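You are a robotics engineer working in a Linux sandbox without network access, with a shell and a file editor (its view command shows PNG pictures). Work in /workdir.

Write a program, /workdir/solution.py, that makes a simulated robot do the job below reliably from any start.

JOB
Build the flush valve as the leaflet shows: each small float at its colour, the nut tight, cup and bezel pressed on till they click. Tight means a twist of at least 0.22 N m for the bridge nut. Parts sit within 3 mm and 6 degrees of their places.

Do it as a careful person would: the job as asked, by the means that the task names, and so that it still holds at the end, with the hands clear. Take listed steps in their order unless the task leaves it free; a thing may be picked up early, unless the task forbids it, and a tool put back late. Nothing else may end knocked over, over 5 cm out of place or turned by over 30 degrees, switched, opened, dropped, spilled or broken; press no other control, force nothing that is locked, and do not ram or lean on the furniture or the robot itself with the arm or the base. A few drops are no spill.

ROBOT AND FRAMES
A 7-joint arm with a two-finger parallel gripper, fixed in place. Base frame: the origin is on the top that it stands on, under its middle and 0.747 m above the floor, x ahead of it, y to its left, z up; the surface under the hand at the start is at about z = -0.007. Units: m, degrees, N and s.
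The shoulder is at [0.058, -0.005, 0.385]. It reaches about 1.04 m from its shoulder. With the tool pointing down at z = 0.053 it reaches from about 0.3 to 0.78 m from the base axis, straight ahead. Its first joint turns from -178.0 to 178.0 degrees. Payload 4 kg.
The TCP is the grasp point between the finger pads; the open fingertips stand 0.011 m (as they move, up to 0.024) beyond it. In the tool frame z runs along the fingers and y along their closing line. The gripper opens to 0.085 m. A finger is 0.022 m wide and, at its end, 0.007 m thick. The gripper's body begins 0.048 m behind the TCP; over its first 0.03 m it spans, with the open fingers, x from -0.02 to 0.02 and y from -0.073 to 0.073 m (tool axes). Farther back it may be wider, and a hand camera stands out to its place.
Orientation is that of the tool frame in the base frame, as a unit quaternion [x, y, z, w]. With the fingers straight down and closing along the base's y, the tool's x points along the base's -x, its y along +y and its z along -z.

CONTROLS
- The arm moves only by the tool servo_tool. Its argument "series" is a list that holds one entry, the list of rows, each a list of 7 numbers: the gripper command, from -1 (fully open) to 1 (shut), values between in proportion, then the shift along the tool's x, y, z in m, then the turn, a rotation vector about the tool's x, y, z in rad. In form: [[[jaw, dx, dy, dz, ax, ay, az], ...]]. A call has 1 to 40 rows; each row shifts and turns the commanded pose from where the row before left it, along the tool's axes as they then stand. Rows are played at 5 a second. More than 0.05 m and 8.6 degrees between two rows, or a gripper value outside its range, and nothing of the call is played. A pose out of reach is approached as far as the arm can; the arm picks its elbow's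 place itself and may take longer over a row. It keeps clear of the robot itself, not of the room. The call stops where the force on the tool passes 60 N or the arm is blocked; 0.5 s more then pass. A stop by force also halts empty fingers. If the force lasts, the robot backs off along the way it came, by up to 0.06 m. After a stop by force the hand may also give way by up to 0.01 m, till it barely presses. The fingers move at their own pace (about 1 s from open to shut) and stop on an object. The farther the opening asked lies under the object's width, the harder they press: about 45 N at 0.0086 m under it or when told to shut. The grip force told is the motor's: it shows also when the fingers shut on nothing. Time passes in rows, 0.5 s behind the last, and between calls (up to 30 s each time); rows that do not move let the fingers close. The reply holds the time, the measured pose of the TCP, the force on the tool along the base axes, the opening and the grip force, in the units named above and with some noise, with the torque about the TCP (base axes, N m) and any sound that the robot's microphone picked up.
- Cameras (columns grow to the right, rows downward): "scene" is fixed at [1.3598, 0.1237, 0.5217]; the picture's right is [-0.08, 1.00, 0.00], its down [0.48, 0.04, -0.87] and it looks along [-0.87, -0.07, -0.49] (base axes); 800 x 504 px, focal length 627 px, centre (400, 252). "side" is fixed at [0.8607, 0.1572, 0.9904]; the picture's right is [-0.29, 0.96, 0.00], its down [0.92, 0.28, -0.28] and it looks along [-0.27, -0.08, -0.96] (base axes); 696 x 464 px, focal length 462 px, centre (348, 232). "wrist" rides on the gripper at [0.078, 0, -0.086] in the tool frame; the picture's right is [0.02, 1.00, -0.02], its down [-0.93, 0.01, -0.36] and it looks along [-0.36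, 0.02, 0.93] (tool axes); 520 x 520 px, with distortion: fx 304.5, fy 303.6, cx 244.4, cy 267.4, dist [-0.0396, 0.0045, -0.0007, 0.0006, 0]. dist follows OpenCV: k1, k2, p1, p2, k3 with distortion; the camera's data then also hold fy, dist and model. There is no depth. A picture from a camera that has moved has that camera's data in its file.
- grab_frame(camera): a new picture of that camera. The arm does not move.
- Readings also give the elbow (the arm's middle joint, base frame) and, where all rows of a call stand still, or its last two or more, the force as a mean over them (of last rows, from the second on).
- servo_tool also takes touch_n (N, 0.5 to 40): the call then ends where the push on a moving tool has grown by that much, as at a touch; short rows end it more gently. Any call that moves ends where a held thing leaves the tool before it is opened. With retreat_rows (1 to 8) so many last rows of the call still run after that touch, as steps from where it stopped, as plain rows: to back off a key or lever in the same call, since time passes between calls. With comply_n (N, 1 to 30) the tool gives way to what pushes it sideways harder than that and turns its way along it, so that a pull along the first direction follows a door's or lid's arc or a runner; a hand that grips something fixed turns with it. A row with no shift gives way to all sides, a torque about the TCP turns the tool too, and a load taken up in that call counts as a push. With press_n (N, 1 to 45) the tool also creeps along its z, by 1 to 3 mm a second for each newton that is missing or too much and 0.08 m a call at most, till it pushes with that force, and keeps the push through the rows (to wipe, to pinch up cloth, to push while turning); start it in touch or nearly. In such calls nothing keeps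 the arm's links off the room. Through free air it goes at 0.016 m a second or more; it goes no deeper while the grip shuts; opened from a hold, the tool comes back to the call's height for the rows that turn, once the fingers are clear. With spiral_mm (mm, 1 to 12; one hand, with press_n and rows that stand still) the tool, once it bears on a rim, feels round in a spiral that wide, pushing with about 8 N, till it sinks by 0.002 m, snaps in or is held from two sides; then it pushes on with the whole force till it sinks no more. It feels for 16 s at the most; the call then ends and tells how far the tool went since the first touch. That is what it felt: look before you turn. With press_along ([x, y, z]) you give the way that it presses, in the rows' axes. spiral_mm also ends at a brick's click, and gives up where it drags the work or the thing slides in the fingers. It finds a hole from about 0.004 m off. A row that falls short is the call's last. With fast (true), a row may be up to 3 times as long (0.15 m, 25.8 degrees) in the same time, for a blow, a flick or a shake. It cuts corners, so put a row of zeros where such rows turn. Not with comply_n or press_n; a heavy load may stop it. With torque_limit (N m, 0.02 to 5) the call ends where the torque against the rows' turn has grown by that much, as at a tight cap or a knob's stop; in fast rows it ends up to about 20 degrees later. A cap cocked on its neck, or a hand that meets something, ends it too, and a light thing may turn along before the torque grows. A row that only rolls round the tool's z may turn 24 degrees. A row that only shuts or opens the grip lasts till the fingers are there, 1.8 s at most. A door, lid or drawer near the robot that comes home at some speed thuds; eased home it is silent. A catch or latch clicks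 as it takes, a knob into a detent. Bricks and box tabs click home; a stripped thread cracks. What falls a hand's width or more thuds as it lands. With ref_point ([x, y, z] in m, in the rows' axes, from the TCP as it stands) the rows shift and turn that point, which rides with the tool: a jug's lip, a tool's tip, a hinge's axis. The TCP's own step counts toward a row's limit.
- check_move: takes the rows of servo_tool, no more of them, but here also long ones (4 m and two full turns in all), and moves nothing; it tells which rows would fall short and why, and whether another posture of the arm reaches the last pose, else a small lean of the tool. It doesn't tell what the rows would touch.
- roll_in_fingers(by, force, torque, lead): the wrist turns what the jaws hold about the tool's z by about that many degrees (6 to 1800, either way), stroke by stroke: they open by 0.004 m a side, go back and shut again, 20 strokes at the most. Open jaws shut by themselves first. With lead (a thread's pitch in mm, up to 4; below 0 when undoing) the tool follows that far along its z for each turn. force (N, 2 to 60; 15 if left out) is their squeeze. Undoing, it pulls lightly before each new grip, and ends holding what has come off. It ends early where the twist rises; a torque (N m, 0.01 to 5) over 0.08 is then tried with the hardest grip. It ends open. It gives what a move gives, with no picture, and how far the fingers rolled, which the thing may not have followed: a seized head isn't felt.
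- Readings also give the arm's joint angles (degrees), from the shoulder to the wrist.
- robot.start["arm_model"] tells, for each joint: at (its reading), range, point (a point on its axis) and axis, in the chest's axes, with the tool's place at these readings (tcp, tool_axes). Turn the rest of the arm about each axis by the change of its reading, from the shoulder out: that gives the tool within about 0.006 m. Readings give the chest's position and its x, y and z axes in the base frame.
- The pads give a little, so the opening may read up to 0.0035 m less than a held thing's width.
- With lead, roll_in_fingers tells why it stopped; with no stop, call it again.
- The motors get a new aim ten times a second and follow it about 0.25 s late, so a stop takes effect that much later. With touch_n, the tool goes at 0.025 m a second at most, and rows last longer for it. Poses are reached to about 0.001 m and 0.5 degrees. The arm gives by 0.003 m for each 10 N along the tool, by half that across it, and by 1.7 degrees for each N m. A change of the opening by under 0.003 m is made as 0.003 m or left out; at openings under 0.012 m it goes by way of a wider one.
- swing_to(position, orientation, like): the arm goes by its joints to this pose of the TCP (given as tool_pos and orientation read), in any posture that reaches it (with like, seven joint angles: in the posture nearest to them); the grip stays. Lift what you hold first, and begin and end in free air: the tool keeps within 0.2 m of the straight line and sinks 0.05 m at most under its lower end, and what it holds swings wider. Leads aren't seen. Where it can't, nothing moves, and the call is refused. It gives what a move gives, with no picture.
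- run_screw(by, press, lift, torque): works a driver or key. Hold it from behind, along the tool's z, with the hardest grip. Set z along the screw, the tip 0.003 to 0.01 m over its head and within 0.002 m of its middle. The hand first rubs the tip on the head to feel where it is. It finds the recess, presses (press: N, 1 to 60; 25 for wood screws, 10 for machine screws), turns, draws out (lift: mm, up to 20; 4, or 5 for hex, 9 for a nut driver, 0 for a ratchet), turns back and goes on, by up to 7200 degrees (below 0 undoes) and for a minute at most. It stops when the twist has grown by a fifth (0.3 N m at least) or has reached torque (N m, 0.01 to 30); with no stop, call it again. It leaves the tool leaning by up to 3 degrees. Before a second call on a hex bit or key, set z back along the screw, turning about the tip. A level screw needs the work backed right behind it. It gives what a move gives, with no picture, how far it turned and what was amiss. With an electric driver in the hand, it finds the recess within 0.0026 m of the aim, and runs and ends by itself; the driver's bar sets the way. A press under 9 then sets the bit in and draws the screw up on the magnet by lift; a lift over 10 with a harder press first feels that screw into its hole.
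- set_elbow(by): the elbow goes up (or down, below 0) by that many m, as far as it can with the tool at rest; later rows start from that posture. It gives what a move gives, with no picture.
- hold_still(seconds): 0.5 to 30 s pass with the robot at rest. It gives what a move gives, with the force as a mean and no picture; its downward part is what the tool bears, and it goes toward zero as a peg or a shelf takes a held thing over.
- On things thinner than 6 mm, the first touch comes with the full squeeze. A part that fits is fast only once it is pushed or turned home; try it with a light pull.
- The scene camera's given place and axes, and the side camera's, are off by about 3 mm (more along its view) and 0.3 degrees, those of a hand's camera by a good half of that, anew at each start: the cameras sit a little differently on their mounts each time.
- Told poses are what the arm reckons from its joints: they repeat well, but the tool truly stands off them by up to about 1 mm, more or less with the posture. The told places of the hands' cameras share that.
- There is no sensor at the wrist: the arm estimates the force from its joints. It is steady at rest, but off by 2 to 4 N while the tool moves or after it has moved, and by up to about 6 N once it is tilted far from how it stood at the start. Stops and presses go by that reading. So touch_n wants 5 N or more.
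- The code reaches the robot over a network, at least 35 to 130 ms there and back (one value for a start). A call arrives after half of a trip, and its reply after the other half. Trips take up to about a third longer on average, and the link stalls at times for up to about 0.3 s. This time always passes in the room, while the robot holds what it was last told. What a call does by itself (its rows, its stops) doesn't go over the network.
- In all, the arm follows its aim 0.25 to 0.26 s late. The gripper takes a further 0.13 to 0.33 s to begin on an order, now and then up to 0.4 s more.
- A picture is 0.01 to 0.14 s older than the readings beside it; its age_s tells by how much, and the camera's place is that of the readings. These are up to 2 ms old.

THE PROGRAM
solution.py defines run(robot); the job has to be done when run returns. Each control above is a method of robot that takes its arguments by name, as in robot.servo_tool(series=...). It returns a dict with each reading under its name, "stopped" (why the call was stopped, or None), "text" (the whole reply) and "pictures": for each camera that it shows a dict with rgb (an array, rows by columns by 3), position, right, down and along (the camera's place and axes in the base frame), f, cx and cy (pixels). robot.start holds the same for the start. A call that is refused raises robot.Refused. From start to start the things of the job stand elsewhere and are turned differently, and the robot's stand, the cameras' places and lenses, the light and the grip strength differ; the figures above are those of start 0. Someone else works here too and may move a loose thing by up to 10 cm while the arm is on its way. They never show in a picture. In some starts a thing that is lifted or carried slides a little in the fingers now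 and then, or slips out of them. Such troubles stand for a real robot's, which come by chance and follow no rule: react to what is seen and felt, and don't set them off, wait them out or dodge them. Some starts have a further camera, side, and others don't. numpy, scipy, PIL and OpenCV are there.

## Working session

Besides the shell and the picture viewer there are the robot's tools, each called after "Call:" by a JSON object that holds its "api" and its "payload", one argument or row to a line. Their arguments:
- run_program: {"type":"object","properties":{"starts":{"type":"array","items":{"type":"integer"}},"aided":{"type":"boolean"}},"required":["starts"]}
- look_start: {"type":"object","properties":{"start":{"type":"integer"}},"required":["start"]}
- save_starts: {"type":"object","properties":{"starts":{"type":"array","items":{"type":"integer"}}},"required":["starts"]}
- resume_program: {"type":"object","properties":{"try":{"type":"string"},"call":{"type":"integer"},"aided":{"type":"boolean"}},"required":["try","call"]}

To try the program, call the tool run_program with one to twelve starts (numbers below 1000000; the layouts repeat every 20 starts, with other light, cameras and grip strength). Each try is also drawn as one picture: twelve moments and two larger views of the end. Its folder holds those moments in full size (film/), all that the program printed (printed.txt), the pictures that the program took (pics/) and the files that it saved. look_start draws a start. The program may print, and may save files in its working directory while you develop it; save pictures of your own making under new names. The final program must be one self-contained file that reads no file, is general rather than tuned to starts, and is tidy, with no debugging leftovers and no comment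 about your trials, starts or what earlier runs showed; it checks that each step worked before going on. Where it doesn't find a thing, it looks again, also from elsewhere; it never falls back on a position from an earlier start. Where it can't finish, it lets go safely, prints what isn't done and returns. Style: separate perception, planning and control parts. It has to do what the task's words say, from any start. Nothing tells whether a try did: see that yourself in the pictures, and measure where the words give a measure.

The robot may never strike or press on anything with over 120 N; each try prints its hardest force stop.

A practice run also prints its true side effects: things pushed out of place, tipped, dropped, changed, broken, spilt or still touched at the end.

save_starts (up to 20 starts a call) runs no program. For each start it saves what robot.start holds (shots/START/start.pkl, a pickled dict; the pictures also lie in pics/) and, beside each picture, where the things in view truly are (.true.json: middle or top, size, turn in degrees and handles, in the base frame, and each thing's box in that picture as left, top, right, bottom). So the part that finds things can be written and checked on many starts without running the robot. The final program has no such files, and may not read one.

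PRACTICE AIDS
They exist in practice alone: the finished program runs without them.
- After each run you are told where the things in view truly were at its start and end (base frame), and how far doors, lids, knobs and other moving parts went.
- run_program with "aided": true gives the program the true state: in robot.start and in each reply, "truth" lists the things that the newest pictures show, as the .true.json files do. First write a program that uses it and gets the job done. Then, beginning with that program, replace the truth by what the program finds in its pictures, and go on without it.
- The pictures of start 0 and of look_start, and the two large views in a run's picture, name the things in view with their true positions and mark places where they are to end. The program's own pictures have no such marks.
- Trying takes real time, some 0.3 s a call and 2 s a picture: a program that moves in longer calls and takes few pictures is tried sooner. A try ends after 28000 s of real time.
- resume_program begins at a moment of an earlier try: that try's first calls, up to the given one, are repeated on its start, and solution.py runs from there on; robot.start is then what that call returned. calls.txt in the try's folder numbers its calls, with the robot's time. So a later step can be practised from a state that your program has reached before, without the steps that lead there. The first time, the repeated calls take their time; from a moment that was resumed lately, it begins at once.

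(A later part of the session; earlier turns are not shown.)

```bash
cd /workdir && cat src/12_hand.py src/14_place.py src/20_camera.py src/22_fit.py src/24_mount.py
```

```text
FULL_OPENING = 85 * MM
PAD_HALF_WIDTH = 11 * MM
# The palm, the box behind it, the camera on its bracket and the wrist's sensor bar (mm, tool frame).
HAND_BOXES = [(-20, 20, -24, 24, -78, -48), (-21, 21, -43, 43, -100, -62), (-54, -28, -26, 26, -119, -81),
              (36, 70, -10, 10, -124, -98), (62, 101, -18, 18, -116, -79), (30, 80, -48, 48, -163, -137)]


def tip_reach(opening):
    """How far the fingertips stand beyond the TCP; they swing forward on their links as they close."""
    return float(np.sqrt(57.15 ** 2 - (opening / MM / 2 - 5) ** 2) - 32.2) * MM


def finger_boxes(opening):
    """The pads with their links, in millimetres in the tool frame."""
    half, tip = opening / MM / 2, tip_reach(opening) / MM
    boxes = []
    finger = [(11.3, half, half + 7.5, tip - 37.5, tip), (7.5, half + 6, half + 14, tip - 40, tip - 7),
              (19.5, half + 1, half + 14, tip - 60, tip - 37), (13.5, half + 12, half + 31, tip - 60, tip - 42),
              (19.5, 20, max(half + 32, 64), -90, tip - 58)]
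    for width, inner, outer, back, front in finger:
        boxes += [(-width, width, inner, outer, back, front), (-width, width, -outer, -inner, back, front)]
    return boxes


def pad_outline(opening):
    """The edges of the fully opened pads as the hand's camera sees them."""
    lines = []
    for side in (-1, 1):
        face, strip_in, strip_out = (side * (opening / MM / 2 + depth) for depth in (0, 1.28, 6.34))
        lines += [((11, strip_in, -26), (11, strip_in, 6)), ((11, strip_out, -26), (11, strip_out, 6)),
                  ((11, strip_in, -26.5), (11, strip_out, -26.5)), ((10.5, face, 8.1), (10.5, strip_out, 8.1)),
                  ((-7, face, 11.3), (7, face, 11.3)), ((-11.3, face, -25), (-11.3, face, 6))]
    return Shape(lines=lines)


@dataclass
class Obstacle:
    solid: Solid
    margin: float


class Workplace:
    """What is known of the things on the table."""

    def __init__(self):
        self.table_z, self.scale = -7 * MM, 1.0
        self.body, self.posts = None, {"tube": 0}
        self.loose, self.fitted = {}, []
        self.trays, self.fixtures = [], [Obstacle(Solid(ROBOT_STAND, np.zeros(3)), 0.02)]

    def seat(self, part, height=None):
        """The part on its post, at its seat or at another height."""
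        spot = np.array([self.posts[part.post], 0, part.seat if height is None else height]) * MM
        return Solid(part.shape, self.body.to_base(spot), self.body.rot, self.scale)

    def valve(self):
        return ([self.body] if self.body else []) + [self.seat(part) for part in self.fitted]

    def valve_top(self):
        return max(solid.top[2] for solid in self.valve())

    def valve_range(self):
        """The room in which the valve stands even if someone has pushed it aside."""
        if self.body is None:
            return []
        top = self.valve_top() - self.body.pos[2]
        return [Obstacle(Solid(turned((0, 170, 0, ROD_TOP * self.scale), (0, 130, 0, top / MM)), self.body.pos), 0.0)]

    def obstacles(self, without=None, valve_margin=8 * MM):
        return (self.fixtures + [Obstacle(tray, 2 * MM) for tray in self.trays]
                + [Obstacle(solid, valve_margin) for solid in self.valve()]
                + [Obstacle(solid, 3 * MM) for part, solid in self.loose.items() if part is not without])


class Picture:
    """One image with the camera that took it; `axes` holds right, down and along as rows."""

    def __init__(self, data):
        self.rgb = np.asarray(data["rgb"], np.uint8)
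        self.eye = np.array(data["position"], float)
        self.axes = np.array([data["right"], data["down"], data["along"]], float)
        self.focal = np.array([data["f"], data.get("fy", data["f"])], float)
        self.centre = np.array([data["cx"], data["cy"]], float) - PIXEL_SHIFT
        self.lens = np.array(data.get("dist", np.zeros(5)), float)
        self.size = np.array(self.rgb.shape[1::-1])
        self.hand = self.held = None
        self.smooth = cv2.GaussianBlur(self.rgb.astype(np.float32), (0, 0), 0.7)

    def project(self, points):
        """Pixels of base-frame points; those behind or far beside the camera land outside the image."""
        local = (points - self.eye) @ self.axes.T
        depth = np.maximum(local[..., 2], 1e-4)
        x, y = local[..., 0] / depth, local[..., 1] / depth
        k1, k2, p1, p2, k3 = self.lens
        xc, yc = np.clip(x, -2, 2), np.clip(y, -2, 2)
        r2 = np.minimum(x * x + y * y, 2.2)
        gain = 1 + r2 * (k1 + r2 * (k2 + r2 * k3))
        u = x * gain + 2 * p1 * xc * yc + p2 * (r2 + 2 * xc * xc)
        v = y * gain + 2 * p2 * xc * yc + p1 * (r2 + 2 * yc * yc)
        return np.clip(np.stack([u, v], -1), -20, 20) * self.focal + self.centre

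    def rays(self, pixels):
        """Base-frame directions of the lines of sight through pixels."""
        matrix = np.array([[self.focal[0], 0, self.centre[0]], [0, self.focal[1], self.centre[1]], [0, 0, 1]])
        flat = cv2.undistortPoints(np.asarray(pixels, float).reshape(-1, 1, 2), matrix, self.lens)[:, 0]
        return np.c_[flat, np.ones(len(flat))] @ self.axes

    def on_level(self, pixels, z):
        """Where the lines of sight through pixels meet the level plane at height z."""
        rays = self.rays(pixels)
        return self.eye + rays * ((z - self.eye[2]) / np.minimum(rays[:, 2:], -0.05))

    def inside(self, pixels, border=3):
        return ((pixels >= border) & (pixels <= self.size - 1 - border)).all(-1)

    def shows(self, points, solids=(), border=3):
        """Which points lie in the image with neither the hand nor one of the solids before them."""
        seen = self.inside(self.project(points), border)
        for solid in filter(None, [self.hand, self.held, *solids]):
            if seen.any():
                seen[seen] = ~solid.hides(points[seen], self.eye)
        return seen

    def colours(self, pixels):
        return sample(self.smooth, pixels)

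    def contrast(self, pixels, normals):
        """Size of the colour step across each pixel along its normal, with the step along the edge taken off."""
        across = self.colours(pixels + normals) - self.colours(pixels - normals)
        tangents = normals[..., ::-1] * (1, -1)
        along = self.colours(pixels + tangents) - self.colours(pixels - tangents)
        return np.maximum(np.linalg.norm(across, axis=-1) - 1.5 * np.linalg.norm(along, axis=-1), 0)


def sample(image, pixels):
    """Bilinear lookup for any array of pixels."""
    flat = np.asarray(pixels, np.float32).reshape(-1, 2)
    grid = np.zeros((len(flat) // 1024 + 1, 1024, 2), np.float32)
    grid.reshape(-1, 2)[:len(flat)] = flat
    values = cv2.remap(image, grid, None, cv2.INTER_LINEAR, borderMode=cv2.BORDER_REPLICATE)
    return values.reshape(-1, *image.shape[2:])[:len(flat)].reshape(*np.shape(pixels)[:-1], *image.shape[2:])


def image_edges(solid, picture, local, tangents):
    """Pixels of a solid's edge points, the edges' normals there and how many pixels a metre of edge covers."""
    pixels = picture.project(solid.to_base(local))
    along = (picture.project(solid.to_base(local + tangents * 1e-4)) - pixels) / 1e-4
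    return pixels, unit(along[:, ::-1] * (1, -1)), np.linalg.norm(along, axis=1)


def visible_edges(solid, picture, others=()):
    """The solid's edge points that the picture shows, with their tangents, pixels, normals and weights.

    Points that lie so near another edge that the two blur into one get little weight.
    """
    local, tangents, numbers = solid.shape.outline(solid.to_local(picture.eye))
    seen = picture.shows(solid.to_base(local), others)
    local, tangents, numbers = local[seen], tangents[seen], numbers[seen]
    pixels, normals, stretch = image_edges(solid, picture, local, tangents)
    weights = np.ones(len(local))
    if len(local) > 1:
        weights = np.clip(stretch / np.percentile(stretch, 75), 0, 1)
        pairs = cKDTree(pixels).query_pairs(5.0, output_type="ndarray")
        a, b = np.r_[pairs, pairs[:, ::-1]].T
        gap = np.abs(((pixels[a] - pixels[b]) * normals[a]).sum(1))
        crowded = (numbers[a] != numbers[b]) & (np.abs((normals[a] * normals[b]).sum(1)) > 0.9)
        weights[np.unique(a[crowded & (gap > 0.6) & (gap < 2.6)])] *= 0.25
    return local, tangents, pixels, normals, weights


def find_edges(picture, pixels, normals, reach):
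    """Offset along each normal to the best nearby colour step, and how clear that step is (0 to 1)."""
    steps = np.arange(-reach - 0.5, reach + 0.6, 0.5)
    spots = pixels[:, None] + steps[:, None] * normals[:, None]
    normal, tangent = normals[:, None], (normals[:, ::-1] * (1, -1))[:, None]
    change = sum(picture.colours(spots + k * tangent + 0.75 * normal)
                 - picture.colours(spots + k * tangent - 0.75 * normal) for k in (-1, 0, 1))
    size = np.linalg.norm(change, axis=-1) / 3
    left, middle, right = size[:, :-2], size[:, 1:-1], size[:, 2:]
    merit = np.sqrt(middle) * ((middle >= left) & (middle > right)) * np.exp(-0.5 * (steps[1:-1] / reach) ** 2)
    rows, best = np.arange(len(pixels)), merit.argmax(1)
    left, middle, right = left[rows, best], middle[rows, best], right[rows, best]
    offset = steps[1:-1][best] + np.clip(0.25 * (right - left) / np.maximum(2 * middle - left - right, 1e-6), -0.3, 0.3)
    return offset, np.clip((middle - 4) / 14, 0, 1) * (merit[rows, best] > 0)


@dataclass
class Fit:
    values: np.ndarray
    spread: np.ndarray
    support: float
    shown: float


def fit_edges(place, spread, pictures, others=(), reaches=(4, 3, 2, 1.5)):
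    """Fits place(values, picture) -> Solid to the pictures' edges, from zeros with the given prior spread.

    `support` is the share of the visible outline that lies on an edge, `shown` how much outline was visible.
    """
    spread = np.asarray(spread, float)
    values, identity = np.zeros(len(spread)), np.eye(len(spread))
    result = Fit(values, spread, 0.0, 0.0)
    for reach in reaches:
        found = []
        for picture in pictures:
            local, _, pixels, normals, weights = visible_edges(place(values * spread, picture), picture, others)
            if len(local) > 5:
                nudged = [picture.project(place((values + 0.01 * e) * spread, picture).to_base(local)) for e in identity]
                slopes = np.stack([((n - pixels) * normals).sum(1) / 0.01 for n in nudged], 1)
                found.append((slopes, weights, *find_edges(picture, pixels, normals, reach)))
        if not found:
            return Fit(values * spread, spread, 0.0, 0.0)
        slopes, weights, offsets, clearness = (np.concatenate(column) for column in zip(*found))
        step = np.zeros(len(spread))
        for softness in reach * np.array([1.0, 0.6, 0.4, 0.3, 0.3]):
            trust = weights * clearness / (1 + ((offsets - slopes @ step) / softness) ** 2) ** 2
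            normal = slopes.T @ (slopes * trust[:, None]) + identity
            step = np.linalg.solve(normal, slopes.T @ (trust * offsets) - values)
        values = values + step
        on_edge = (np.abs(offsets - slopes @ step) < 0.9) * np.minimum(3 * clearness, 1)
        result = Fit(values * spread, np.sqrt(np.diag(np.linalg.inv(normal))) * spread,
                     float(weights @ on_edge / weights.sum()), float(weights.sum()))
    return result


def edge_scores(solid, picture, shifts, others=()):
    """How well the solid's outline lies on the picture's edges (0 to 1) for each of many small shifts."""
    local, _, _, normals, weights = visible_edges(solid, picture, others)
    if len(local) < 10:
        return np.zeros(len(shifts))
    keep = slice(None, None, 1 + len(local) // 200)
    pixels = picture.project(solid.to_base(local[keep]) + np.asarray(shifts)[:, None])
    contrast = picture.contrast(pixels, normals[keep]) * picture.inside(pixels)
    return contrast / (contrast + 15) @ weights[keep] / weights[keep].sum()


def grid(reach, step, first=(1, 0, 0), second=(0, 1, 0)):
    """Shifts that fill a disc in the plane of two directions."""
    ticks = np.arange(-int(reach / step), int(reach / step) + 1) * step
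    a, b = (g.ravel() for g in np.meshgrid(ticks, ticks))
    keep = np.hypot(a, b) <= reach + 1e-9
    return np.outer(a[keep], first) + np.outer(b[keep], second)


class CameraMount:
    """Where the hand's camera truly sits, found from how it sees the open finger pads."""

    def __init__(self, data, tool_pos, tool_rot):
        picture = Picture(data)
        self.told_eye = tool_rot.T @ (picture.eye - tool_pos)
        self.told_axes = picture.axes @ tool_rot
        self.eye, self.axes = self.told_eye, self.told_axes
        self.samples, self.blank = [], picture

    def refine(self, data, opening):
        """Adds a picture taken with the fingers fully open. Returns whether the pads were found in it."""
        picture = Picture(data)
        picture.eye, picture.axes = self.told_eye, self.told_axes
        pads = Solid(pad_outline(opening), np.zeros(3))
        sideways = grid(4 * MM, 0.4 * MM, *picture.axes[:2])
        shifts = np.vstack([sideways + picture.axes[2] * depth for depth in np.arange(-8.4, 8.5, 0.7) * MM])
        pads = pads.moved(shifts[edge_scores(pads, picture, shifts).argmax()])
        fit = fit_edges(lambda v, _: pads.moved(v[:3], v[3:]), [3 * MM] * 3 + [0.2 * DEG] * 3, [picture],
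                        reaches=(2, 1.5, 1.5))
        if fit.support < 0.75:
            return False
        self.samples.append(np.r_[pads.pos + fit.values[:3], fit.values[3:]])
        shift, spin = np.split(np.median(self.samples, 0), 2)
        self.eye, self.axes = turn(spin).T @ (self.told_eye - shift), self.told_axes @ turn(spin)
        return True

    def picture(self, data, opening):
        """The picture with its camera corrected, and with the hand that covers part of it."""
        picture = Picture(data)
        tool_rot = turn(turn_vector(picture.axes.T @ self.told_axes))
        tool_pos = picture.eye - tool_rot @ self.told_eye
        picture.eye, picture.axes = tool_pos + tool_rot @ self.eye, self.axes @ tool_rot.T
        picture.hand = Solid(Shape(boxes=finger_boxes(opening)), tool_pos, tool_rot)
        return picture

    def would_show(self, points, tool_pos, tool_rot, fingers):
        """Which points a picture from that tool pose would show clear of the fingers and of its border."""
        picture = copy.copy(self.blank)
        picture.eye, picture.axes = tool_pos + tool_rot @ self.eye, self.axes @ tool_rot.T
        picture.hand = Solid(fingers, tool_pos, tool_rot)
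        return picture.shows(points, border=15)
```

```bash
cd /workdir && cat src/30_kinematics.py src/32_space.py src/34_views.py src/36_grasps.py
```

```text
# ======================================================================================================
# Planning
# ======================================================================================================

def tool_frame(heading, tilt=0.0):
    """Fingers down with the camera toward the heading; a tilt leans the fingertips that way too."""
    return turn(UP * heading) @ turn((0, -tilt, 0)) @ np.diag([1.0, -1.0, -1.0])


def heading_of(rot):
    return bearing(np.cross(UP, rot[:, 1]))


def turns_about(axis, angles):
    cross = np.cross(np.eye(3), axis)
    return np.eye(3) + np.sin(angles)[:, None, None] * cross + (1 - np.cos(angles))[:, None, None] * (cross @ cross)


class Kinematics:
    """The arm's joints, for many postures at once."""

    def __init__(self, start):
        model = start["arm_model"]
        chest, frame = np.array(start["chest position"]), np.array(start["chest axes"])
        self.limits = np.radians(model["range"])
        self.points, self.axes = chest + np.array(model["point"]) @ frame, unit(np.array(model["axis"]) @ frame)
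        self.tcp = chest + np.array(model["tcp"]) @ frame
        self.tool = turn(turn_vector((np.array(model["tool_axes"]) @ frame).T))
        self.tcp, self.tool, self.points, self.axes = (a[0] for a in self.forward(-np.radians([model["at"]])))
        self.upper_arm, self.forearm = np.diff(self.points[[1, 3, 5], 2])
        self.wrist = self.tool.T @ (self.points[5] - self.tcp)

    def forward(self, joints):
        """TCP, tool axes, and each joint's point and axis."""
        rot, shift = np.tile(np.eye(3), (len(joints), 1, 1)), np.zeros((len(joints), 3))
        points, axes = [], []
        for point, axis, angles in zip(self.points, self.axes, np.transpose(joints)):
            points.append(rot @ point + shift)
            axes.append(rot @ axis)
            rot = rot @ turns_about(axis, angles)
            shift = points[-1] - rot @ point
        return rot @ self.tcp + shift, rot @ self.tool, np.stack(points, 1), np.stack(axes, 1)

    def follow(self, joints, pos, rot, rounds=8):
        """The postures that the smallest joint motions lead to at the given poses, and which of them get there."""
        for _ in range(rounds):
            tcp, tool, points, axes = self.forward(joints)
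            miss = np.c_[pos - tcp, 0.3 * turn_vector(rot @ tool.transpose(0, 2, 1))]
            if np.abs(miss).max() < 0.3 * MM:
                break
            slopes = np.concatenate([np.cross(axes, tcp[:, None] - points), 0.3 * axes], 2)
            pull = np.linalg.solve(slopes.transpose(0, 2, 1) @ slopes + 1e-4 * np.eye(6), miss[..., None])
            step = (slopes @ pull)[..., 0]
            joints = joints + step / np.maximum(1, np.abs(step).max(1, keepdims=True) / 0.4)
        return joints, np.abs(miss).max(1) < MM

    def trace(self, joints, runs):
        """For each run of poses, the postures that the arm goes through, and whether it keeps to them."""
        now, history, kept = np.tile(joints, (len(runs), 1)), [], np.ones(len(runs), bool)
        for k in range(max((len(spots) for spots, _ in runs), default=0)):
            pos, rot = (np.array([run[i][min(k, len(run[i]) - 1)] for run in runs]) for i in (0, 1))
            now, arrived = self.follow(now, pos, rot)
            history.append(now)
            kept &= arrived
        return [(np.array(history)[:, i], kept[i]) for i in range(len(runs))]

    def postures(self, pos, rot):
        """Elbow-up postures for N poses: 2N rows, with the wrist bent one way and then the other."""
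        span = pos + rot @ self.wrist - self.points[1]
        a, b = self.upper_arm, self.forearm
        length = np.clip(np.linalg.norm(span, axis=1), a - b + 0.01, a + b - 0.002)
        joints = np.zeros((len(pos), 7))
        joints[:, 0] = np.arctan2(span[:, 1], span[:, 0])
        joints[:, 1] = (np.arctan2(np.hypot(span[:, 0], span[:, 1]), span[:, 2])
                        - np.arccos((a * a + length ** 2 - b * b) / (2 * a * length)))
        joints[:, 3] = np.pi - np.arccos((a * a + b * b - length ** 2) / (2 * a * b))
        basis = np.stack([np.cross(self.axes[5], self.axes[4]), self.axes[5], self.axes[4]], 1)
        rest = basis.T @ self.tool @ self.forward(joints)[1].transpose(0, 2, 1) @ rot @ self.tool.T @ basis
        roll, bend = np.arctan2(rest[:, 1, 2], rest[:, 0, 2]), np.arccos(np.clip(rest[:, 2, 2], -1, 1))
        spin = np.arctan2(rest[:, 1, 0] - rest[:, 0, 1], rest[:, 0, 0] + rest[:, 1, 1]) - roll
        joints[:, 4:] = np.c_[roll, bend, spin * np.sign(self.axes[4] @ self.axes[6])]
        flipped = joints * (1, 1, 1, 1, 1, -1, 1) + (0, 0, 0, 0, np.pi, 0, np.pi)
        return self.follow(wrap(np.r_[joints, flipped]), np.r_[pos, pos], np.r_[rot, rot], 5)

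    def slack(self, joints):
        """How far each posture is from its nearest joint limit, or from a straight elbow."""
        room = np.minimum(joints - self.limits[:, 0], self.limits[:, 1] - joints)
        room[:, [4, 6]] = room[:, [4, 6]] / 3 - 2 * DEG
        return np.minimum(room.min(1), (joints[:, 3] - 16 * DEG) / 2)

    def best_slack(self, pos, rot):
        joints, arrived = self.postures(pos, rot)
        return np.where(arrived, self.slack(joints), -1).reshape(2, -1).max(0)

    def forearm_points(self, joints):
        points = self.forward(joints)[2]
        share = np.linspace(0, 1, 7)[:, None]
        return points[:, None, 3] + share * (points[:, None, 5] - points[:, None, 3])


TRAVEL_STEP, TRAVEL_TURN, LEAST_SLACK = 0.025, 7 * DEG, 1.5 * DEG


def fill_with_balls(shape):
    """Balls (x, y, z, radius) that fill a shape's boxes, with bare points on their corners."""
    balls = []
    for box in shape.boxes:
        radius = (box[:, 1] - box[:, 0]).min() / 2
        ticks = [np.linspace(low + radius, high - radius, int(np.ceil((high - low - 2 * radius) / radius / 1.6 - 1e-6)) + 1)
                 for low, high in box]
        for spots, size in ((ticks, radius), (box, 0.0)):
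            balls += [(*centre, size) for centre in np.stack(np.meshgrid(*spots), -1).reshape(-1, 3)]
    return np.array(balls).reshape(-1, 4)


def hand_balls(opening, held=None):
    """The hand, the wrist and what the fingers hold, as balls in the tool frame."""
    balls = [fill_with_balls(Shape(boxes=HAND_BOXES + finger_boxes(opening))),
             [(0, 0, -z, 0.042 if z < 0.26 else 0.055) for z in np.arange(0.115, 0.33, 0.025)]]
    if held is not None:
        rim = held.to_base(held.shape.outline(-UP)[0][::3])
        balls.append(np.c_[rim, np.zeros(len(rim))])
    return np.vstack(balls)


def clearances(centres, radii, obstacles):
    """For each set of balls (first axis), the least room beyond the obstacles' margins."""
    room = np.full(centres.shape[:-1], 0.05)
    radii = np.broadcast_to(radii, room.shape)
    for obstacle in obstacles:
        solid = obstacle.solid
        near = np.linalg.norm(centres - solid.pos, axis=-1) - radii < solid.scale * solid.shape.extent + obstacle.margin + 0.03
        if near.any():
            room[near] = np.minimum(room[near], solid.distance(centres[near]) - radii[near] - obstacle.margin)
    return room.reshape(len(room), -1).min(1)


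def balls_at(balls, pos, rot):
    """The balls' centres with the tool at each pose."""
    return pos[..., None, :] + balls[:, :3] @ np.swapaxes(rot, -1, -2)


def straight(start, end, rot):
    """Poses along a line, without the first."""
    spots = np.linspace(start, end, 2 + int(np.linalg.norm(end - start) / TRAVEL_STEP))[1:]
    return spots, np.tile(rot, (len(spots), 1, 1))


def arc(start, start_rot, end, end_rot, long_way):
    """Poses round the base from one pose to another, without the first; the hand turns the short or the long way."""
    round_base, turning = bearing(end) - bearing(start), heading_of(end_rot) - heading_of(start_rot)
    twist = wrap(turning - round_base)
    sweep = round_base + twist - long_way * np.copysign(2 * np.pi, twist)
    lean = turn_vector(turn(-UP * turning) @ end_rot @ start_rot.T)
    radii = np.hypot(*start[:2]), np.hypot(*end[:2])
    length = np.linalg.norm([max(radii) * round_base, radii[1] - radii[0], end[2] - start[2]])
    shares = np.linspace(0, 1, 2 + int(max(length / TRAVEL_STEP, (abs(sweep) + np.linalg.norm(lean)) / TRAVEL_TURN)))[1:]
    radius, angle, z = (np.array([radii[0], bearing(start), start[2]])
                        + np.outer(shares, [radii[1] - radii[0], round_base, end[2] - start[2]])).T
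    return (np.c_[radius * np.cos(angle), radius * np.sin(angle), z],
            np.array([turn(UP * sweep * share) @ turn(lean * share) @ start_rot for share in shares]))


@dataclass
class Reach:
    """Places that the TCP visits in turn with one orientation. `way` holds the poses that lead to the first."""
    path: np.ndarray
    rot: np.ndarray
    cost: float = 0.0
    grasp: Solid = None
    way: tuple = None


class Space:
    """Tells where the arm can be, and how it gets there, without touching the things of the workplace."""

    FOREARM_RADIUS = 0.055
    EASY_RADIUS = 0.55

    def __init__(self, kinematics, place):
        self.kinematics, self.place = kinematics, place

    def room(self, pos, rot, balls, obstacles):
        centres = balls_at(balls, pos, rot)
        lowest = (centres[..., 2] - balls[:, 3]).reshape(len(centres), -1).min(1)
        return np.where(lowest < self.place.table_z, -1.0, clearances(centres, balls[:, 3], obstacles))

    def rank(self, reaches, balls, obstacles):
        """The reaches that are clear and within the joints' ranges, cheapest first."""
        if not reaches:
            return []
        paths, rots = np.array([r.path for r in reaches]), np.array([r.rot for r in reaches])
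        room = self.room(paths, rots[:, None], balls, obstacles)
        slack = np.min([self.kinematics.best_slack(paths[:, stage], rots) for stage in range(paths.shape[1])], 0)
        cost = (np.array([r.cost for r in reaches]) + 6 * np.exp(-np.maximum(room, 0) / (4 * MM))
                + 4 * np.exp(-np.maximum(slack, 0) / (6 * DEG)))
        return [replace(reaches[k], cost=cost[k]) for k in np.argsort(cost) if room[k] > 0 and slack[k] > LEAST_SLACK]

    def ways(self, pos, rot, reach, balls):
        """Ways for the hand that go up, across and down to a reach, lowest first.

        Across, they pass over wherever the valve may have been pushed to meanwhile.
        """
        goal, obstacles = reach.path[0], self.place.obstacles()
        allowed = np.minimum(self.room(np.array([pos, goal]), np.array([rot, reach.rot]), balls, obstacles) - 2 * MM, 0)
        for level in self.place.table_z + np.array([0.0, 0.16, 0.2, 0.23, 0.26, 0.3, 0.35, 0.42]):
            for pull in (0.0, 1.5):
                tops = []
                for end in (pos, goal):
                    rise = max(level - end[2], 0)
                    tops.append(end + rise * UP + min(pull * rise, 1) * (self.EASY_RADIUS * unit(end * FLAT) - end * FLAT))
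                up, down = straight(pos, tops[0], rot), straight(tops[1], goal, reach.rot)
                if any(self.room(*leg, balls, obstacles).min() < least for leg, least in zip((up, down), allowed)):
                    continue
                for long_way in (False, True):
                    across = arc(tops[0], rot, tops[1], reach.rot, long_way)
                    if self.room(*across, balls, obstacles + self.place.valve_range()).min() > 5 * MM:
                        yield tuple(np.concatenate(column) for column in zip(up, across, down))

    def route(self, arm, reaches, balls):
        """The best of the reaches that the arm can get to and go through from where it is, with its way."""
        options = []
        for reach in reaches[:24]:
            if options and reach.cost > min(option.cost for option in options):
                break
            ways = list(islice(self.ways(arm.aim_pos, arm.aim_rot, reach, balls), 6))
            runs = [(np.r_[spots, reach.path], np.r_[rots, [reach.rot] * len(reach.path)]) for spots, rots in ways]
            for way, (postures, arrived) in zip(ways, self.kinematics.trace(arm.joints, runs)):
                slack = self.kinematics.slack(postures)
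                forearm = clearances(self.kinematics.forearm_points(postures), self.FOREARM_RADIUS, self.place.obstacles())
                if arrived and slack.min() > min(LEAST_SLACK, slack[0]) - DEG and forearm.min() >= min(0, forearm[0]):
                    strain = len(way[0]) / 60 + 0.5 * (np.abs(postures[-1, 2::2]).max() / (120 * DEG)) ** 4
                    options.append(replace(reach, way=way, cost=reach.cost + strain))
        return min(options, key=lambda option: option.cost, default=None)


HEADINGS = np.arange(0, 360, 15) * DEG


def plan_views(space, mount, eye, points):
    """Ways to hold the camera at `eye` so that it shows the points, best first."""
    fingers, reaches = Shape(boxes=finger_boxes(FULL_OPENING)), []
    aim, best_ray = unit(np.mean(points, 0) - eye), unit(mount.axes[2] - 0.2 * mount.axes[1])
    for heading in HEADINGS:
        for tilt in np.arange(-20, 71, 10) * DEG:
            rot = tool_frame(heading, tilt)
            pos, off_axis = eye - rot @ mount.eye, np.arccos(min(aim @ rot @ best_ray, 1))
            if off_axis < 25 * DEG:
                missed = 1 - mount.would_show(points, pos, rot, fingers).mean()
                reaches.append(Reach(pos[None], rot, 10 * missed + 2 * off_axis))
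    return space.rank(reaches, hand_balls(FULL_OPENING) + (0, 0, 0, 0.01), space.place.obstacles())


TILTS = np.array([-30, -20, -10, 0, 10, 20, 30, 38, 45]) * DEG
PICK_GAP, RELEASE_GAP, HOVER = 6 * MM, 4 * MM, 0.08


def jaw_opening(part, scale, gap=0.0):
    return min(part.width * MM * scale + 2 * gap, FULL_OPENING)


def working_hand(part, scale, gap):
    """The room that the hand takes up between holding the part and standing open around it."""
    return np.unique(np.r_[hand_balls(jaw_opening(part, scale)), hand_balls(jaw_opening(part, scale, gap))], axis=0)


def holding(part, scale, tilt):
    """The upright part in the tool frame when a hand with that tilt takes it."""
    rot, side = tool_frame(0, tilt), np.copysign(PAD_HALF_WIDTH, tilt)
    corner = rot @ (-side, 0, tip_reach(jaw_opening(part, scale)))
    foot = corner + (side * (np.cos(tilt) - abs(np.sin(tilt))), 0, -part.grip_height * MM * scale)
    return Solid(part.shape, foot, scale=scale).seen_from(np.zeros(3), rot)


def tool_pose(grasp, solid):
    """The tool's pose that puts what it holds at the solid's place."""
    rot = solid.rot @ grasp.rot.T
    return solid.pos - rot @ grasp.pos, rot


def spun(part, solid):
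    """The solid turned about its axis in the ways that leave it looking the same."""
    return [solid.moved(spin=solid.axis * angle) for angle in (HEADINGS if part.is_round else (0, np.pi))]


def plan_placings(space, part, grasp):
    """Ways to put a held part on its post, best first.

    Each path has two places to sight the post from, the place over it and the lowest that the hand can reach.
    """
    place, reaches = space.place, []
    balls, obstacles = working_hand(part, place.scale, RELEASE_GAP), place.obstacles(part, 2 * MM)
    lifts = np.linspace(1, 0, 24) ** 1.5 * (part.entry - part.seat + 5) * MM * place.scale
    engaged = lifts <= (lifts[0] - 13 * MM if part.fastening == "loose" else 0)
    for seat in spun(part, place.seat(part)):
        pos, rot = tool_pose(grasp, seat)
        room = np.minimum.accumulate(space.room(pos + lifts[:, None] * UP, rot, balls, obstacles))
        for least in (0.0, 3 * MM):
            if (engaged & (room > least)).any():
                slide, over = lifts[room > least].min(), pos + lifts[0] * UP
                back, aside = np.cross(rot[:, 1], UP), rot[:, 1]
                above = pos + UP * (place.valve_top() + 0.012 - seat.pos[2])
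                sights = [above + 0.05 * back + side * 0.04 * aside for side in (-1, 1)]
                reaches.append(Reach(np.array([*sights, over, pos + slide * UP]), rot, (slide / 0.035) ** 2, grasp=grasp))
    return space.rank(reaches, balls, obstacles)


def plan_picks(space, part):
    """Ways to take a loose part that also let the hand put it on its post, best first."""
    place, reaches = space.place, []
    for tilt in TILTS:
        grasp = holding(part, place.scale, tilt)
        placings = plan_placings(space, part, grasp)
        for solid in spun(part, place.loose[part]) if placings else ():
            pos, rot = tool_pose(grasp, solid)
            cost = placings[0].cost + abs(tilt - part.best_tilt) / (15 * DEG)
            reaches.append(Reach(pos + np.linspace(HOVER, 0, 5)[:, None] * UP, rot, cost, grasp=grasp))
    return space.rank(reaches, working_hand(part, place.scale, PICK_GAP), place.obstacles(part))
```

```bash
cd /workdir && cat src/40_arm.py e5.py truthplace.py dbg.py data.py dv.py pv.py
```

```text
# ======================================================================================================
# Control
# ======================================================================================================

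class StepFailed(Exception):
    """A step did not work out."""


class Arm:
    """The robot's controls in the base frame. `pos` and `rot` are measured, `aim_pos` and `aim_rot` commanded."""

    MAX_ROWS = 40

    def __init__(self, robot):
        self.robot, self.jaw = robot, -1.0
        self.read(robot.start)
        self.aim_pos, self.aim_rot = self.pos, self.rot

    def read(self, reply):
        self.reply = reply
        self.pos, self.rot = np.array(reply["tool_pos"], float), Rotation.from_quat(reply["orientation"]).as_matrix()
        self.joints, self.force = np.radians(reply["joint angles"]), np.array(reply["force"], float)
        self.opening, self.squeeze = reply["gripper_width"], reply["finger_force"]

    def call(self, control, **arguments):
        """Runs a control. Where the tool ends away from its aim, the next move starts from where it is."""
        self.read(getattr(self.robot, control)(**arguments))
        if self.reply["stopped"] or np.linalg.norm(self.pos - self.aim_pos) > 1.6 * MM:
            self.aim_pos = self.pos
        if np.linalg.norm(turn_vector(self.rot.T @ self.aim_rot)) > 0.8 * DEG:
            self.aim_rot = self.rot
        return self.reply

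    def play(self, rows, **options):
        return self.call("servo_tool", series=[[[self.jaw, *map(float, row)] for row in rows]], **options)

    def follow(self, spots, rots, rest=1, **options):
        """Takes the tool through poses, one a row. Returns whether it went without being stopped."""
        for first in range(0, len(spots), self.MAX_ROWS - rest):
            rows = []
            for pos, rot in islice(zip(spots, rots), first, first + self.MAX_ROWS - rest):
                rows.append([*((pos - self.aim_pos) @ self.aim_rot), *turn_vector(self.aim_rot.T @ rot)])
                self.aim_pos, self.aim_rot = pos, rot
            if self.play(rows + [[0] * 6] * rest, **options)["stopped"]:
                return False
        return True

    def move(self, pos, rot=None, step=TRAVEL_STEP, **options):
        """Moves the tool in a straight line, `step` a row."""
        spin = np.zeros(3) if rot is None else turn_vector(self.aim_rot.T @ rot)
        count = 1 + int(max(np.linalg.norm(pos - self.aim_pos) / step, np.linalg.norm(spin) / TRAVEL_TURN))
        rots = [self.aim_rot @ turn(spin * (k + 1) / count) for k in range(count)]
        return self.follow(np.linspace(self.aim_pos, pos, count + 1)[1:], rots, **options)

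    def grip(self, opening):
        self.jaw = float(np.clip(1 - 2 * opening / FULL_OPENING, -1, 1))
        self.play([[0] * 6])

    def swing(self, pos, rot, joints):
        """Goes to a pose by the joints. Returns whether it got there."""
        try:
            self.call("swing_to", position=pos.tolist(), orientation=Rotation.from_matrix(rot).as_quat().tolist(),
                      like=np.degrees(joints).tolist())
        except self.robot.Refused:
            return False
        if not self.reply["stopped"]:
            self.aim_pos, self.aim_rot = pos, rot
        return not self.reply["stopped"]

    def frame(self, camera):
        return self.robot.grab_frame(camera=camera)["pictures"][camera]

class Fitter:
    def __init__(self, robot):
        self.arm, self.place = Arm(robot), Workplace()
        self.space = Space(Kinematics(robot.start), self.place)
        self.mount = CameraMount(robot.start["pictures"]["wrist"], self.arm.pos, self.arm.rot)
        self.mount.refine(robot.start["pictures"]["wrist"], self.arm.opening)
        self.held = None
    def look(self, tag=''):
        self.arm.tag = tag
        return self.mount.picture(self.arm.frame("wrist"), self.arm.opening)
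    def travel(self, reaches):
        A = self.arm; t = time.process_time()
        r = self.space.route(A, reaches, hand_balls(A.opening, self.held)); D('route %.1fs' % (time.process_time() - t), len(reaches))
        if r is None: raise StepFailed('no route')
        if not A.follow(*r.way): raise StepFailed('move')
        D('joints', np.degrees(A.joints).round())
        return r
    def settle(self, pos, rot, tol=0.25*MM):
        A = self.arm; A.move(pos + 2*MM*UP, rot, step=0.01); errs = []
        for k in range(8):
            errs.append(A.pos - A.aim_pos)
            if level_distance(A.pos, pos) < tol and k: break
            A.move(pos - np.mean(errs, 0) * len(errs) / (len(errs) + 1) + UP * (k % 2) * 0.8 * MM, rot)
    def pick(self, part):
        A, pl = self.arm, self.place
        for _ in range(4):
            A.grip(jaw_opening(part, pl.scale, PICK_GAP)); r = self.travel(plan_picks(self.space, part))
            D('pick', part.name, 'tilt %.0f' % np.degrees(np.arcsin(r.rot[2, 0])))
            P1 = self.look('hover ' + part.name); old = pl.loose[part]
            if level_distance(TRUTH[part.name]['centre'], old.pos) > 0.006: D('MOVED'); from_truth(pl, TRUTH, False); continue
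            A.move(r.path[-1] + UP * (old.height - part.grip_height * MM + 0.008)); P2 = self.look('low ' + part.name)
            if level_distance(TRUTH[part.name]['centre'], old.pos) > 0.006: D('MOVED LOW'); from_truth(pl, TRUTH, False); continue
            break
        sp = [2*MM, 2*MM, 0.5*MM, 2*DEG if not part.is_round else 1e-6]
        f = fit_edges(lambda v, _: old.moved(v[:3], UP * v[3]), sp, [P1, P2]); s = old.moved(f.values[:3], UP * f.values[3])
        D('fit', f.values / MM, f.spread / MM, 'sup %.2f' % f.support)
        s = min(spun(part, s), key=lambda c: np.abs(tool_pose(r.grasp, c)[1] - r.rot).sum())
        pos, rot = tool_pose(r.grasp, s)
        A.move(np.r_[pos[:2], A.aim_pos[2]], rot)
        if not A.move(pos, rot, step=4*MM, touch_n=10): raise StepFailed('touch')
        A.grip(jaw_opening(part, pl.scale) - (2 if part is PARTS[0] else 7) * MM)
        D('width %.1f nominal %.1f' % (A.opening / MM, part.width * pl.scale))
        P3 = self.look('shut ' + part.name)
        f = fit_edges(lambda v, _: s.moved(v[:3], UP * v[3]), [1*MM, 1*MM, 0.1*MM, sp[3]], [P3]); s = s.moved(f.values[:3], UP * f.values[3])
        D('shut fit', f.values / MM, f.spread / MM, 'sup %.2f' % f.support)
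        self.held = s.seen_from(P3.hand.pos, P3.hand.rot); D('held', self.held.pos / MM, 'planned', r.grasp.pos / MM)
        self.in_hand(P3, False)
        if not A.move(A.aim_pos + HOVER * UP, step=0.015): raise StepFailed('lift')
        del pl.loose[part]
    def in_hand(self, P, use=True):
        h = self.held; side = np.cross((0, 1, 0), h.axis)
        def at(v): return h.moved(v[0] * side + (0, v[1], 0) + v[2] * h.axis, (0, v[3], 0) + v[4] * side, h.middle)
        for sp in ([3*MM, 1*MM, 3*MM, 5*DEG, 1*DEG], [0.3*MM, 0.3*MM, 0.1*MM, 0.1*DEG, 0.1*DEG]):
            f = fit_edges(lambda v, p: at(v).carried_by(p.hand.pos, p.hand.rot), sp, [P])
            D('   in hand', f.values[:3] / MM, f.values[3:] / DEG, 'sd', f.spread[:3] / MM, f.spread[3:] / DEG, 'sup %.2f' % f.support)
    def put(self, part):
        A, pl = self.arm, self.place
        for _ in range(3):
            r = self.travel(plan_placings(self.space, part, self.held))
            P1 = self.look('sight ' + part.name); self.in_hand(P1)
            if level_distance(TRUTH['flush valve body']['centre'], pl.body.pos) > 0.006: D('BODY MOVED'); from_truth(pl, TRUTH, False); pl.loose.pop(part, 0); continue
            A.move(r.path[1]); P2 = self.look('sight ' + part.name); self.in_hand(P2)
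            break
        b = pl.body; top = pl.seat(part, part.entry).pos
        def at(v): return b.moved(v[:3], v[3:], top)
        for P in (P1, P2): P.held = self.held.carried_by(P.hand.pos, P.hand.rot)
        for PP in ([P1], [P2], [P1, P2]):
            f = fit_edges(lambda v, _: at(v), [2*MM, 2*MM, 1*MM, 0.2*DEG, 0.2*DEG, 1*DEG], PP, pl.valve()[1:])
            D('body fit', f.values[:3] / MM, f.values[3:] / DEG, 'sd', f.spread[:3] / MM, 'sup %.2f' % f.support)
        b2 = at(f.values); pl.body = b.moved(f.values[:3], UP * f.values[5], top)
        now = self.held.carried_by(A.pos, A.rot)
        seat = min(spun(part, pl.seat(part)), key=lambda c: np.abs(c.rot - now.rot).sum())
        pos, rot = tool_pose(self.held, seat)
        over = pos + UP * (part.entry - part.seat + 3) * MM * pl.scale; slide = (part.entry - part.seat + 5) * MM * pl.scale - (r.path[2] - r.path[3])[2]
        A.move(np.r_[over[:2], A.aim_pos[2]], rot); self.settle(over, rot)
        P = self.look('over ' + part.name); self.in_hand(P); D('over err', (A.pos - over) / MM, 'slide %.0f' % (slide / MM))
        def height(): return pl.body.to_local(self.held.carried_by(A.pos, A.rot).pos) / MM
        ok = A.move(np.r_[A.aim_pos[:2], pos[2] + slide - (4*MM if slide < 0.5*MM else 0)], step=3*MM, touch_n=7)
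        D('lowered', ok, 'part at', height())
        P = self.look('down ' + part.name); self.in_hand(P)
        if not ok and height()[2] > part.seat + slide / MM + 7 and (height()[2] > 118):
            print('SPIRAL', part.name, height()); A.play([[0] * 6] * 10, press_n=8, spiral_mm=3, press_along=list(-A.rot[2])); D('spiral', height())
            ok = A.move(np.r_[A.aim_pos[:2], pos[2] + slide], step=3*MM, touch_n=7); D('lowered', ok, 'part at', height())
        A.grip(jaw_opening(part, pl.scale, RELEASE_GAP)); P = self.look('open ' + part.name); D(TRUTH[part.name])
        if part.fastening == 'screwed':
            for k in range(5):
                A.call('roll_in_fingers', by=720, force=20, torque=0.3, lead=1.5); P = self.look('roll'); D(height(), TRUTH[part.name], TRUTH['flush valve body'])
                if 'twist' in A.reply['text'] and 'no stop' not in A.reply['text']: break
        self.held = None
        A.move(np.r_[A.aim_pos[:2], over[2] + 0.02], step=0.015); pl.fitted.append(part)
        if part.fastening == 'pressed':
            A.grip((38 if 'cup' in part.name else 44.6) * MM * pl.scale); rot = tool_frame(heading_of(A.rot))
            p = pl.seat(part).top + UP * tip_reach(A.opening)
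            A.move(p + 0.02 * UP, rot); A.move(p - 0.005 * UP, step=2 * MM, touch_n=7); D('touch over top %.1f' % ((A.pos[2] - p[2]) / MM))
            for n in (15, 25, 35, 45):
                A.play([[0] * 6] * 10, press_n=n); D('pressed %.1f' % ((A.pos[2] - p[2]) / MM))
                if 'snap' in A.reply['text']: print('snap at', n, {k: v for k, v in A.reply.items() if k in ('heard', 'sound')}); break
            A.move(A.aim_pos + 0.04 * UP)
        self.look('after ' + part.name); t = TRUTH[part.name]
        e = pl.body.to_local(np.array([*t['centre'][:2], t['foot_top_z'][0]])) / MM; D(part.name, 'ends', e, 'tilt', t['tilt'])
        if np.linalg.norm(e - (pl.posts[part.post], 0, part.seat)) > 2.5 or t['tilt'] > 2: print(part.name, 'ends', e, 'tilt', t['tilt'])

def run(robot):
    F = Fitter(robot); A, pl = F.arm, F.place
    TRUTH.update({t['name']: t for t in robot.start['truth']}); from_truth(pl, TRUTH); pickle.dump(robot.start, open('start.pkl', 'wb'))
    A.move(np.r_[A.pos[:2], 0.42]); pics = []
    for b in np.array([-45, 0, 45]) * DEG * (1 if A.pos[1] < 0 else -1):
        u = np.array([np.cos(b), np.sin(b), 0]); F.travel(plan_views(F.space, F.mount, 0.52 * u + 0.55 * UP, np.array([0.62 * u]))); F.look('over')
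    pl.__init__(); from_truth(pl, TRUTH); D(len(pl.trays), len(pl.fixtures), len(pl.loose), pl.scale)
    for part in PARTS:
        try:
            F.pick(part); F.put(part)
        except StepFailed as e:
            print(part.name, 'failed', e, A.reply['stopped'], A.pos); A.call('hold_still', seconds=2); F.look('failed'); A.frame('scene'); print(TRUTH[part.name]); return

def from_truth(pl,T,first=True):
    def sol(n,sh,sc=1.0): t=T[n]; return Solid(sh,np.array([*t['centre'][:2],t['foot_top_z'][0]]),turn(UP*t['yaw']*DEG),sc)
    if first:
        b=T['flush valve body']; pl.scale=sum(b['size'])/(0.16+0.12+0.168); pl.table_z=b['foot_top_z'][0]
        pl.posts.update(green=-50,orange=50)
        if 'flush valve leaflet' in T:
            L=sol('flush valve leaflet',LEAFLET); pl.fixtures.append(Obstacle(Solid(LEAFLET,L.to_base([0,-.0965,.002]),L.rot@turn([LEAFLET_SLOPE,0,0])),0.015))
        for n in ('float tray','button tray'):
            if n in T: pl.trays.append(sol(n,tray_rim(T[n]['size'][0]/2,T[n]['size'][1]/2)))
    pl.body=sol('flush valve body',BODY,pl.scale)
    for p in PARTS:
        if p.name in T and p not in pl.fitted: pl.loose[p]=sol(p.name,p.shape,pl.scale)

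import pickle, time
np.set_printoptions(precision=2, suppress=True, linewidth=200)
_log = open('log.txt', 'w'); _pics = []
def D(*a): print(*a, file=_log, flush=True)
_n = [0]
_call = Arm.call
def call(self, control, **k):
    try: r = _call(self, control, **k); _n[0] += 1
    except self.robot.Refused as e: D('  REFUSED', control, e); raise
    extra = {a: b for a, b in k.items() if a not in ('series', 'position', 'orientation', 'like')}
    txt = [l for l in r['text'].split('\n') if l and not l.startswith(('time_s', 'tool_pos', 'orientation', 'force', 'moment', 'gripper_width', 'finger_force', 'joint ang', 'elbow', 'chest', 'truth', 'joints allow', 'mean force'))]
    D('  #%d' % _n[0], control[:5], extra or '', 'p', self.pos / MM, 'err', (self.pos - self.aim_pos) / MM, 'F', self.force, 'M', np.array(r['moment']), 'w %.1f/%.0f' % (self.opening / MM, self.squeeze), r['stopped'] or '', ' | '.join(txt)[:400])
    return r
Arm.call = call
TRUTH = {}
def frame(self, camera):
    r = self.robot.grab_frame(camera=camera); _n[0] += 1
    TRUTH.update({t['name']: t for t in r.get('truth') or []})
    with open('pics.pkl', 'ab') as f: pickle.dump((_n[0], camera, r['pictures'][camera], self.opening, dict(TRUTH), getattr(self, 'tag', '')), f)
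    D('  #%d' % _n[0], 'picture', camera, getattr(self, 'tag', ''))
    return r['pictures'][camera]
Arm.frame = frame
from dv import *
import pv,os
NOM={'flush valve body':(160,120,168),'valve bridge':(124,38,9),'main float':(52,52,40),'long float stop':(16,16,46),'valve seal':(56,56,13),'valve piston':(54,54,26),'button cup':(48,48,30),'half flush float':(30,30,28),'short float stop':(16,16,20),'bridge nut':(40,40,14)}
def true_scale(T):
    s=np.arange(0.9,1.08,0.0001); bad=sum((np.abs(np.outer(s,NOM[n])-np.array(T[n]['size'])*1000)>0.5).sum(1) for n in NOM if n in T)
    return s[bad==bad.min()].mean()
def tsolid(T,n,sh,sc): t=T[n]; return Solid(sh,np.array([*t['centre'][:2],t['foot_top_z'][0]]),turn(UP*t['yaw']*DEG),sc)
def run_data(run):
    "-> start, [(n,tag,Picture,truth)]"
    d=f'/workdir/runs/{run}'
    if os.path.exists(d+'/log.pkl'): st,log=pickle.load(open(d+'/log.pkl','rb')); L=[(i,l[0],l[1],l[2],l[3]) for i,l in enumerate(log)]
    else: st=pickle.load(open(d+'/start.pkl','rb')); L=[(r[0],r[5],r[2],r[3],r[4]) for r in pv.pics(run).values() if r[1]=='wrist']
    M=CameraMount(st['pictures']['wrist'],np.array(st['tool_pos']),Rotation.from_quat(st['orientation']).as_matrix()); M.refine(st['pictures']['wrist'],st['gripper_width'])
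    return st,M,L
import glob,pickle,mont
from tl import *
for _f in sorted(glob.glob('/workdir/src/*.py')): exec(compile(open(_f).read(),_f,'exec'))
def overlay(P,solids,c=None,r=60,out=400,others=(),gamma=1.0):
    if c is None: c=P.project(solids[0].middle)
    c=np.array(c,float); k=out/(2*r)
    M=np.array([[k,0,out/2-c[0]*k],[0,k,out/2-c[1]*k]])
    im=cv2.warpAffine(P.rgb,M,(out,out),flags=cv2.INTER_CUBIC)
    if gamma!=1: im=(255*(im/255)**gamma).astype(np.uint8)
    for s in solids:
        _,_,px,n,w=visible_edges(s,P,others)
        for u,ww in zip(px,w):
            cv2.circle(im,tuple(np.round((M@np.r_[u,1])*16).astype(int)),14,(255,0,255) if ww>0.3 else (0,255,255),-1,cv2.LINE_AA,4)
    return im
import sys,pickle,glob,cv2,numpy as np,mont
def pics(run):
    out={}
    with open(glob.glob(f'/workdir/runs/{run}')[0]+'/pics.pkl','rb') as f:
        while True:
            try: r=pickle.load(f); out[r[0]]=r
            except EOFError: return out
if __name__=='__main__':
    # pv.py run cols scale n|tag ...
    P=pics(sys.argv[1]); ims=[]
    for a in sys.argv[4:]:
        for n in ([int(a)] if a.isdigit() else [k for k in P if a in P[k][5]]):
            i=np.ascontiguousarray(P[n][2]['rgb']).copy(); cv2.putText(i,f'{n} {P[n][5]}',(4,16),0,0.6,(255,255,0),2); ims.append(i)
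    mont.montage(ims,'v/a.png',int(sys.argv[2]),float(sys.argv[3]))
```

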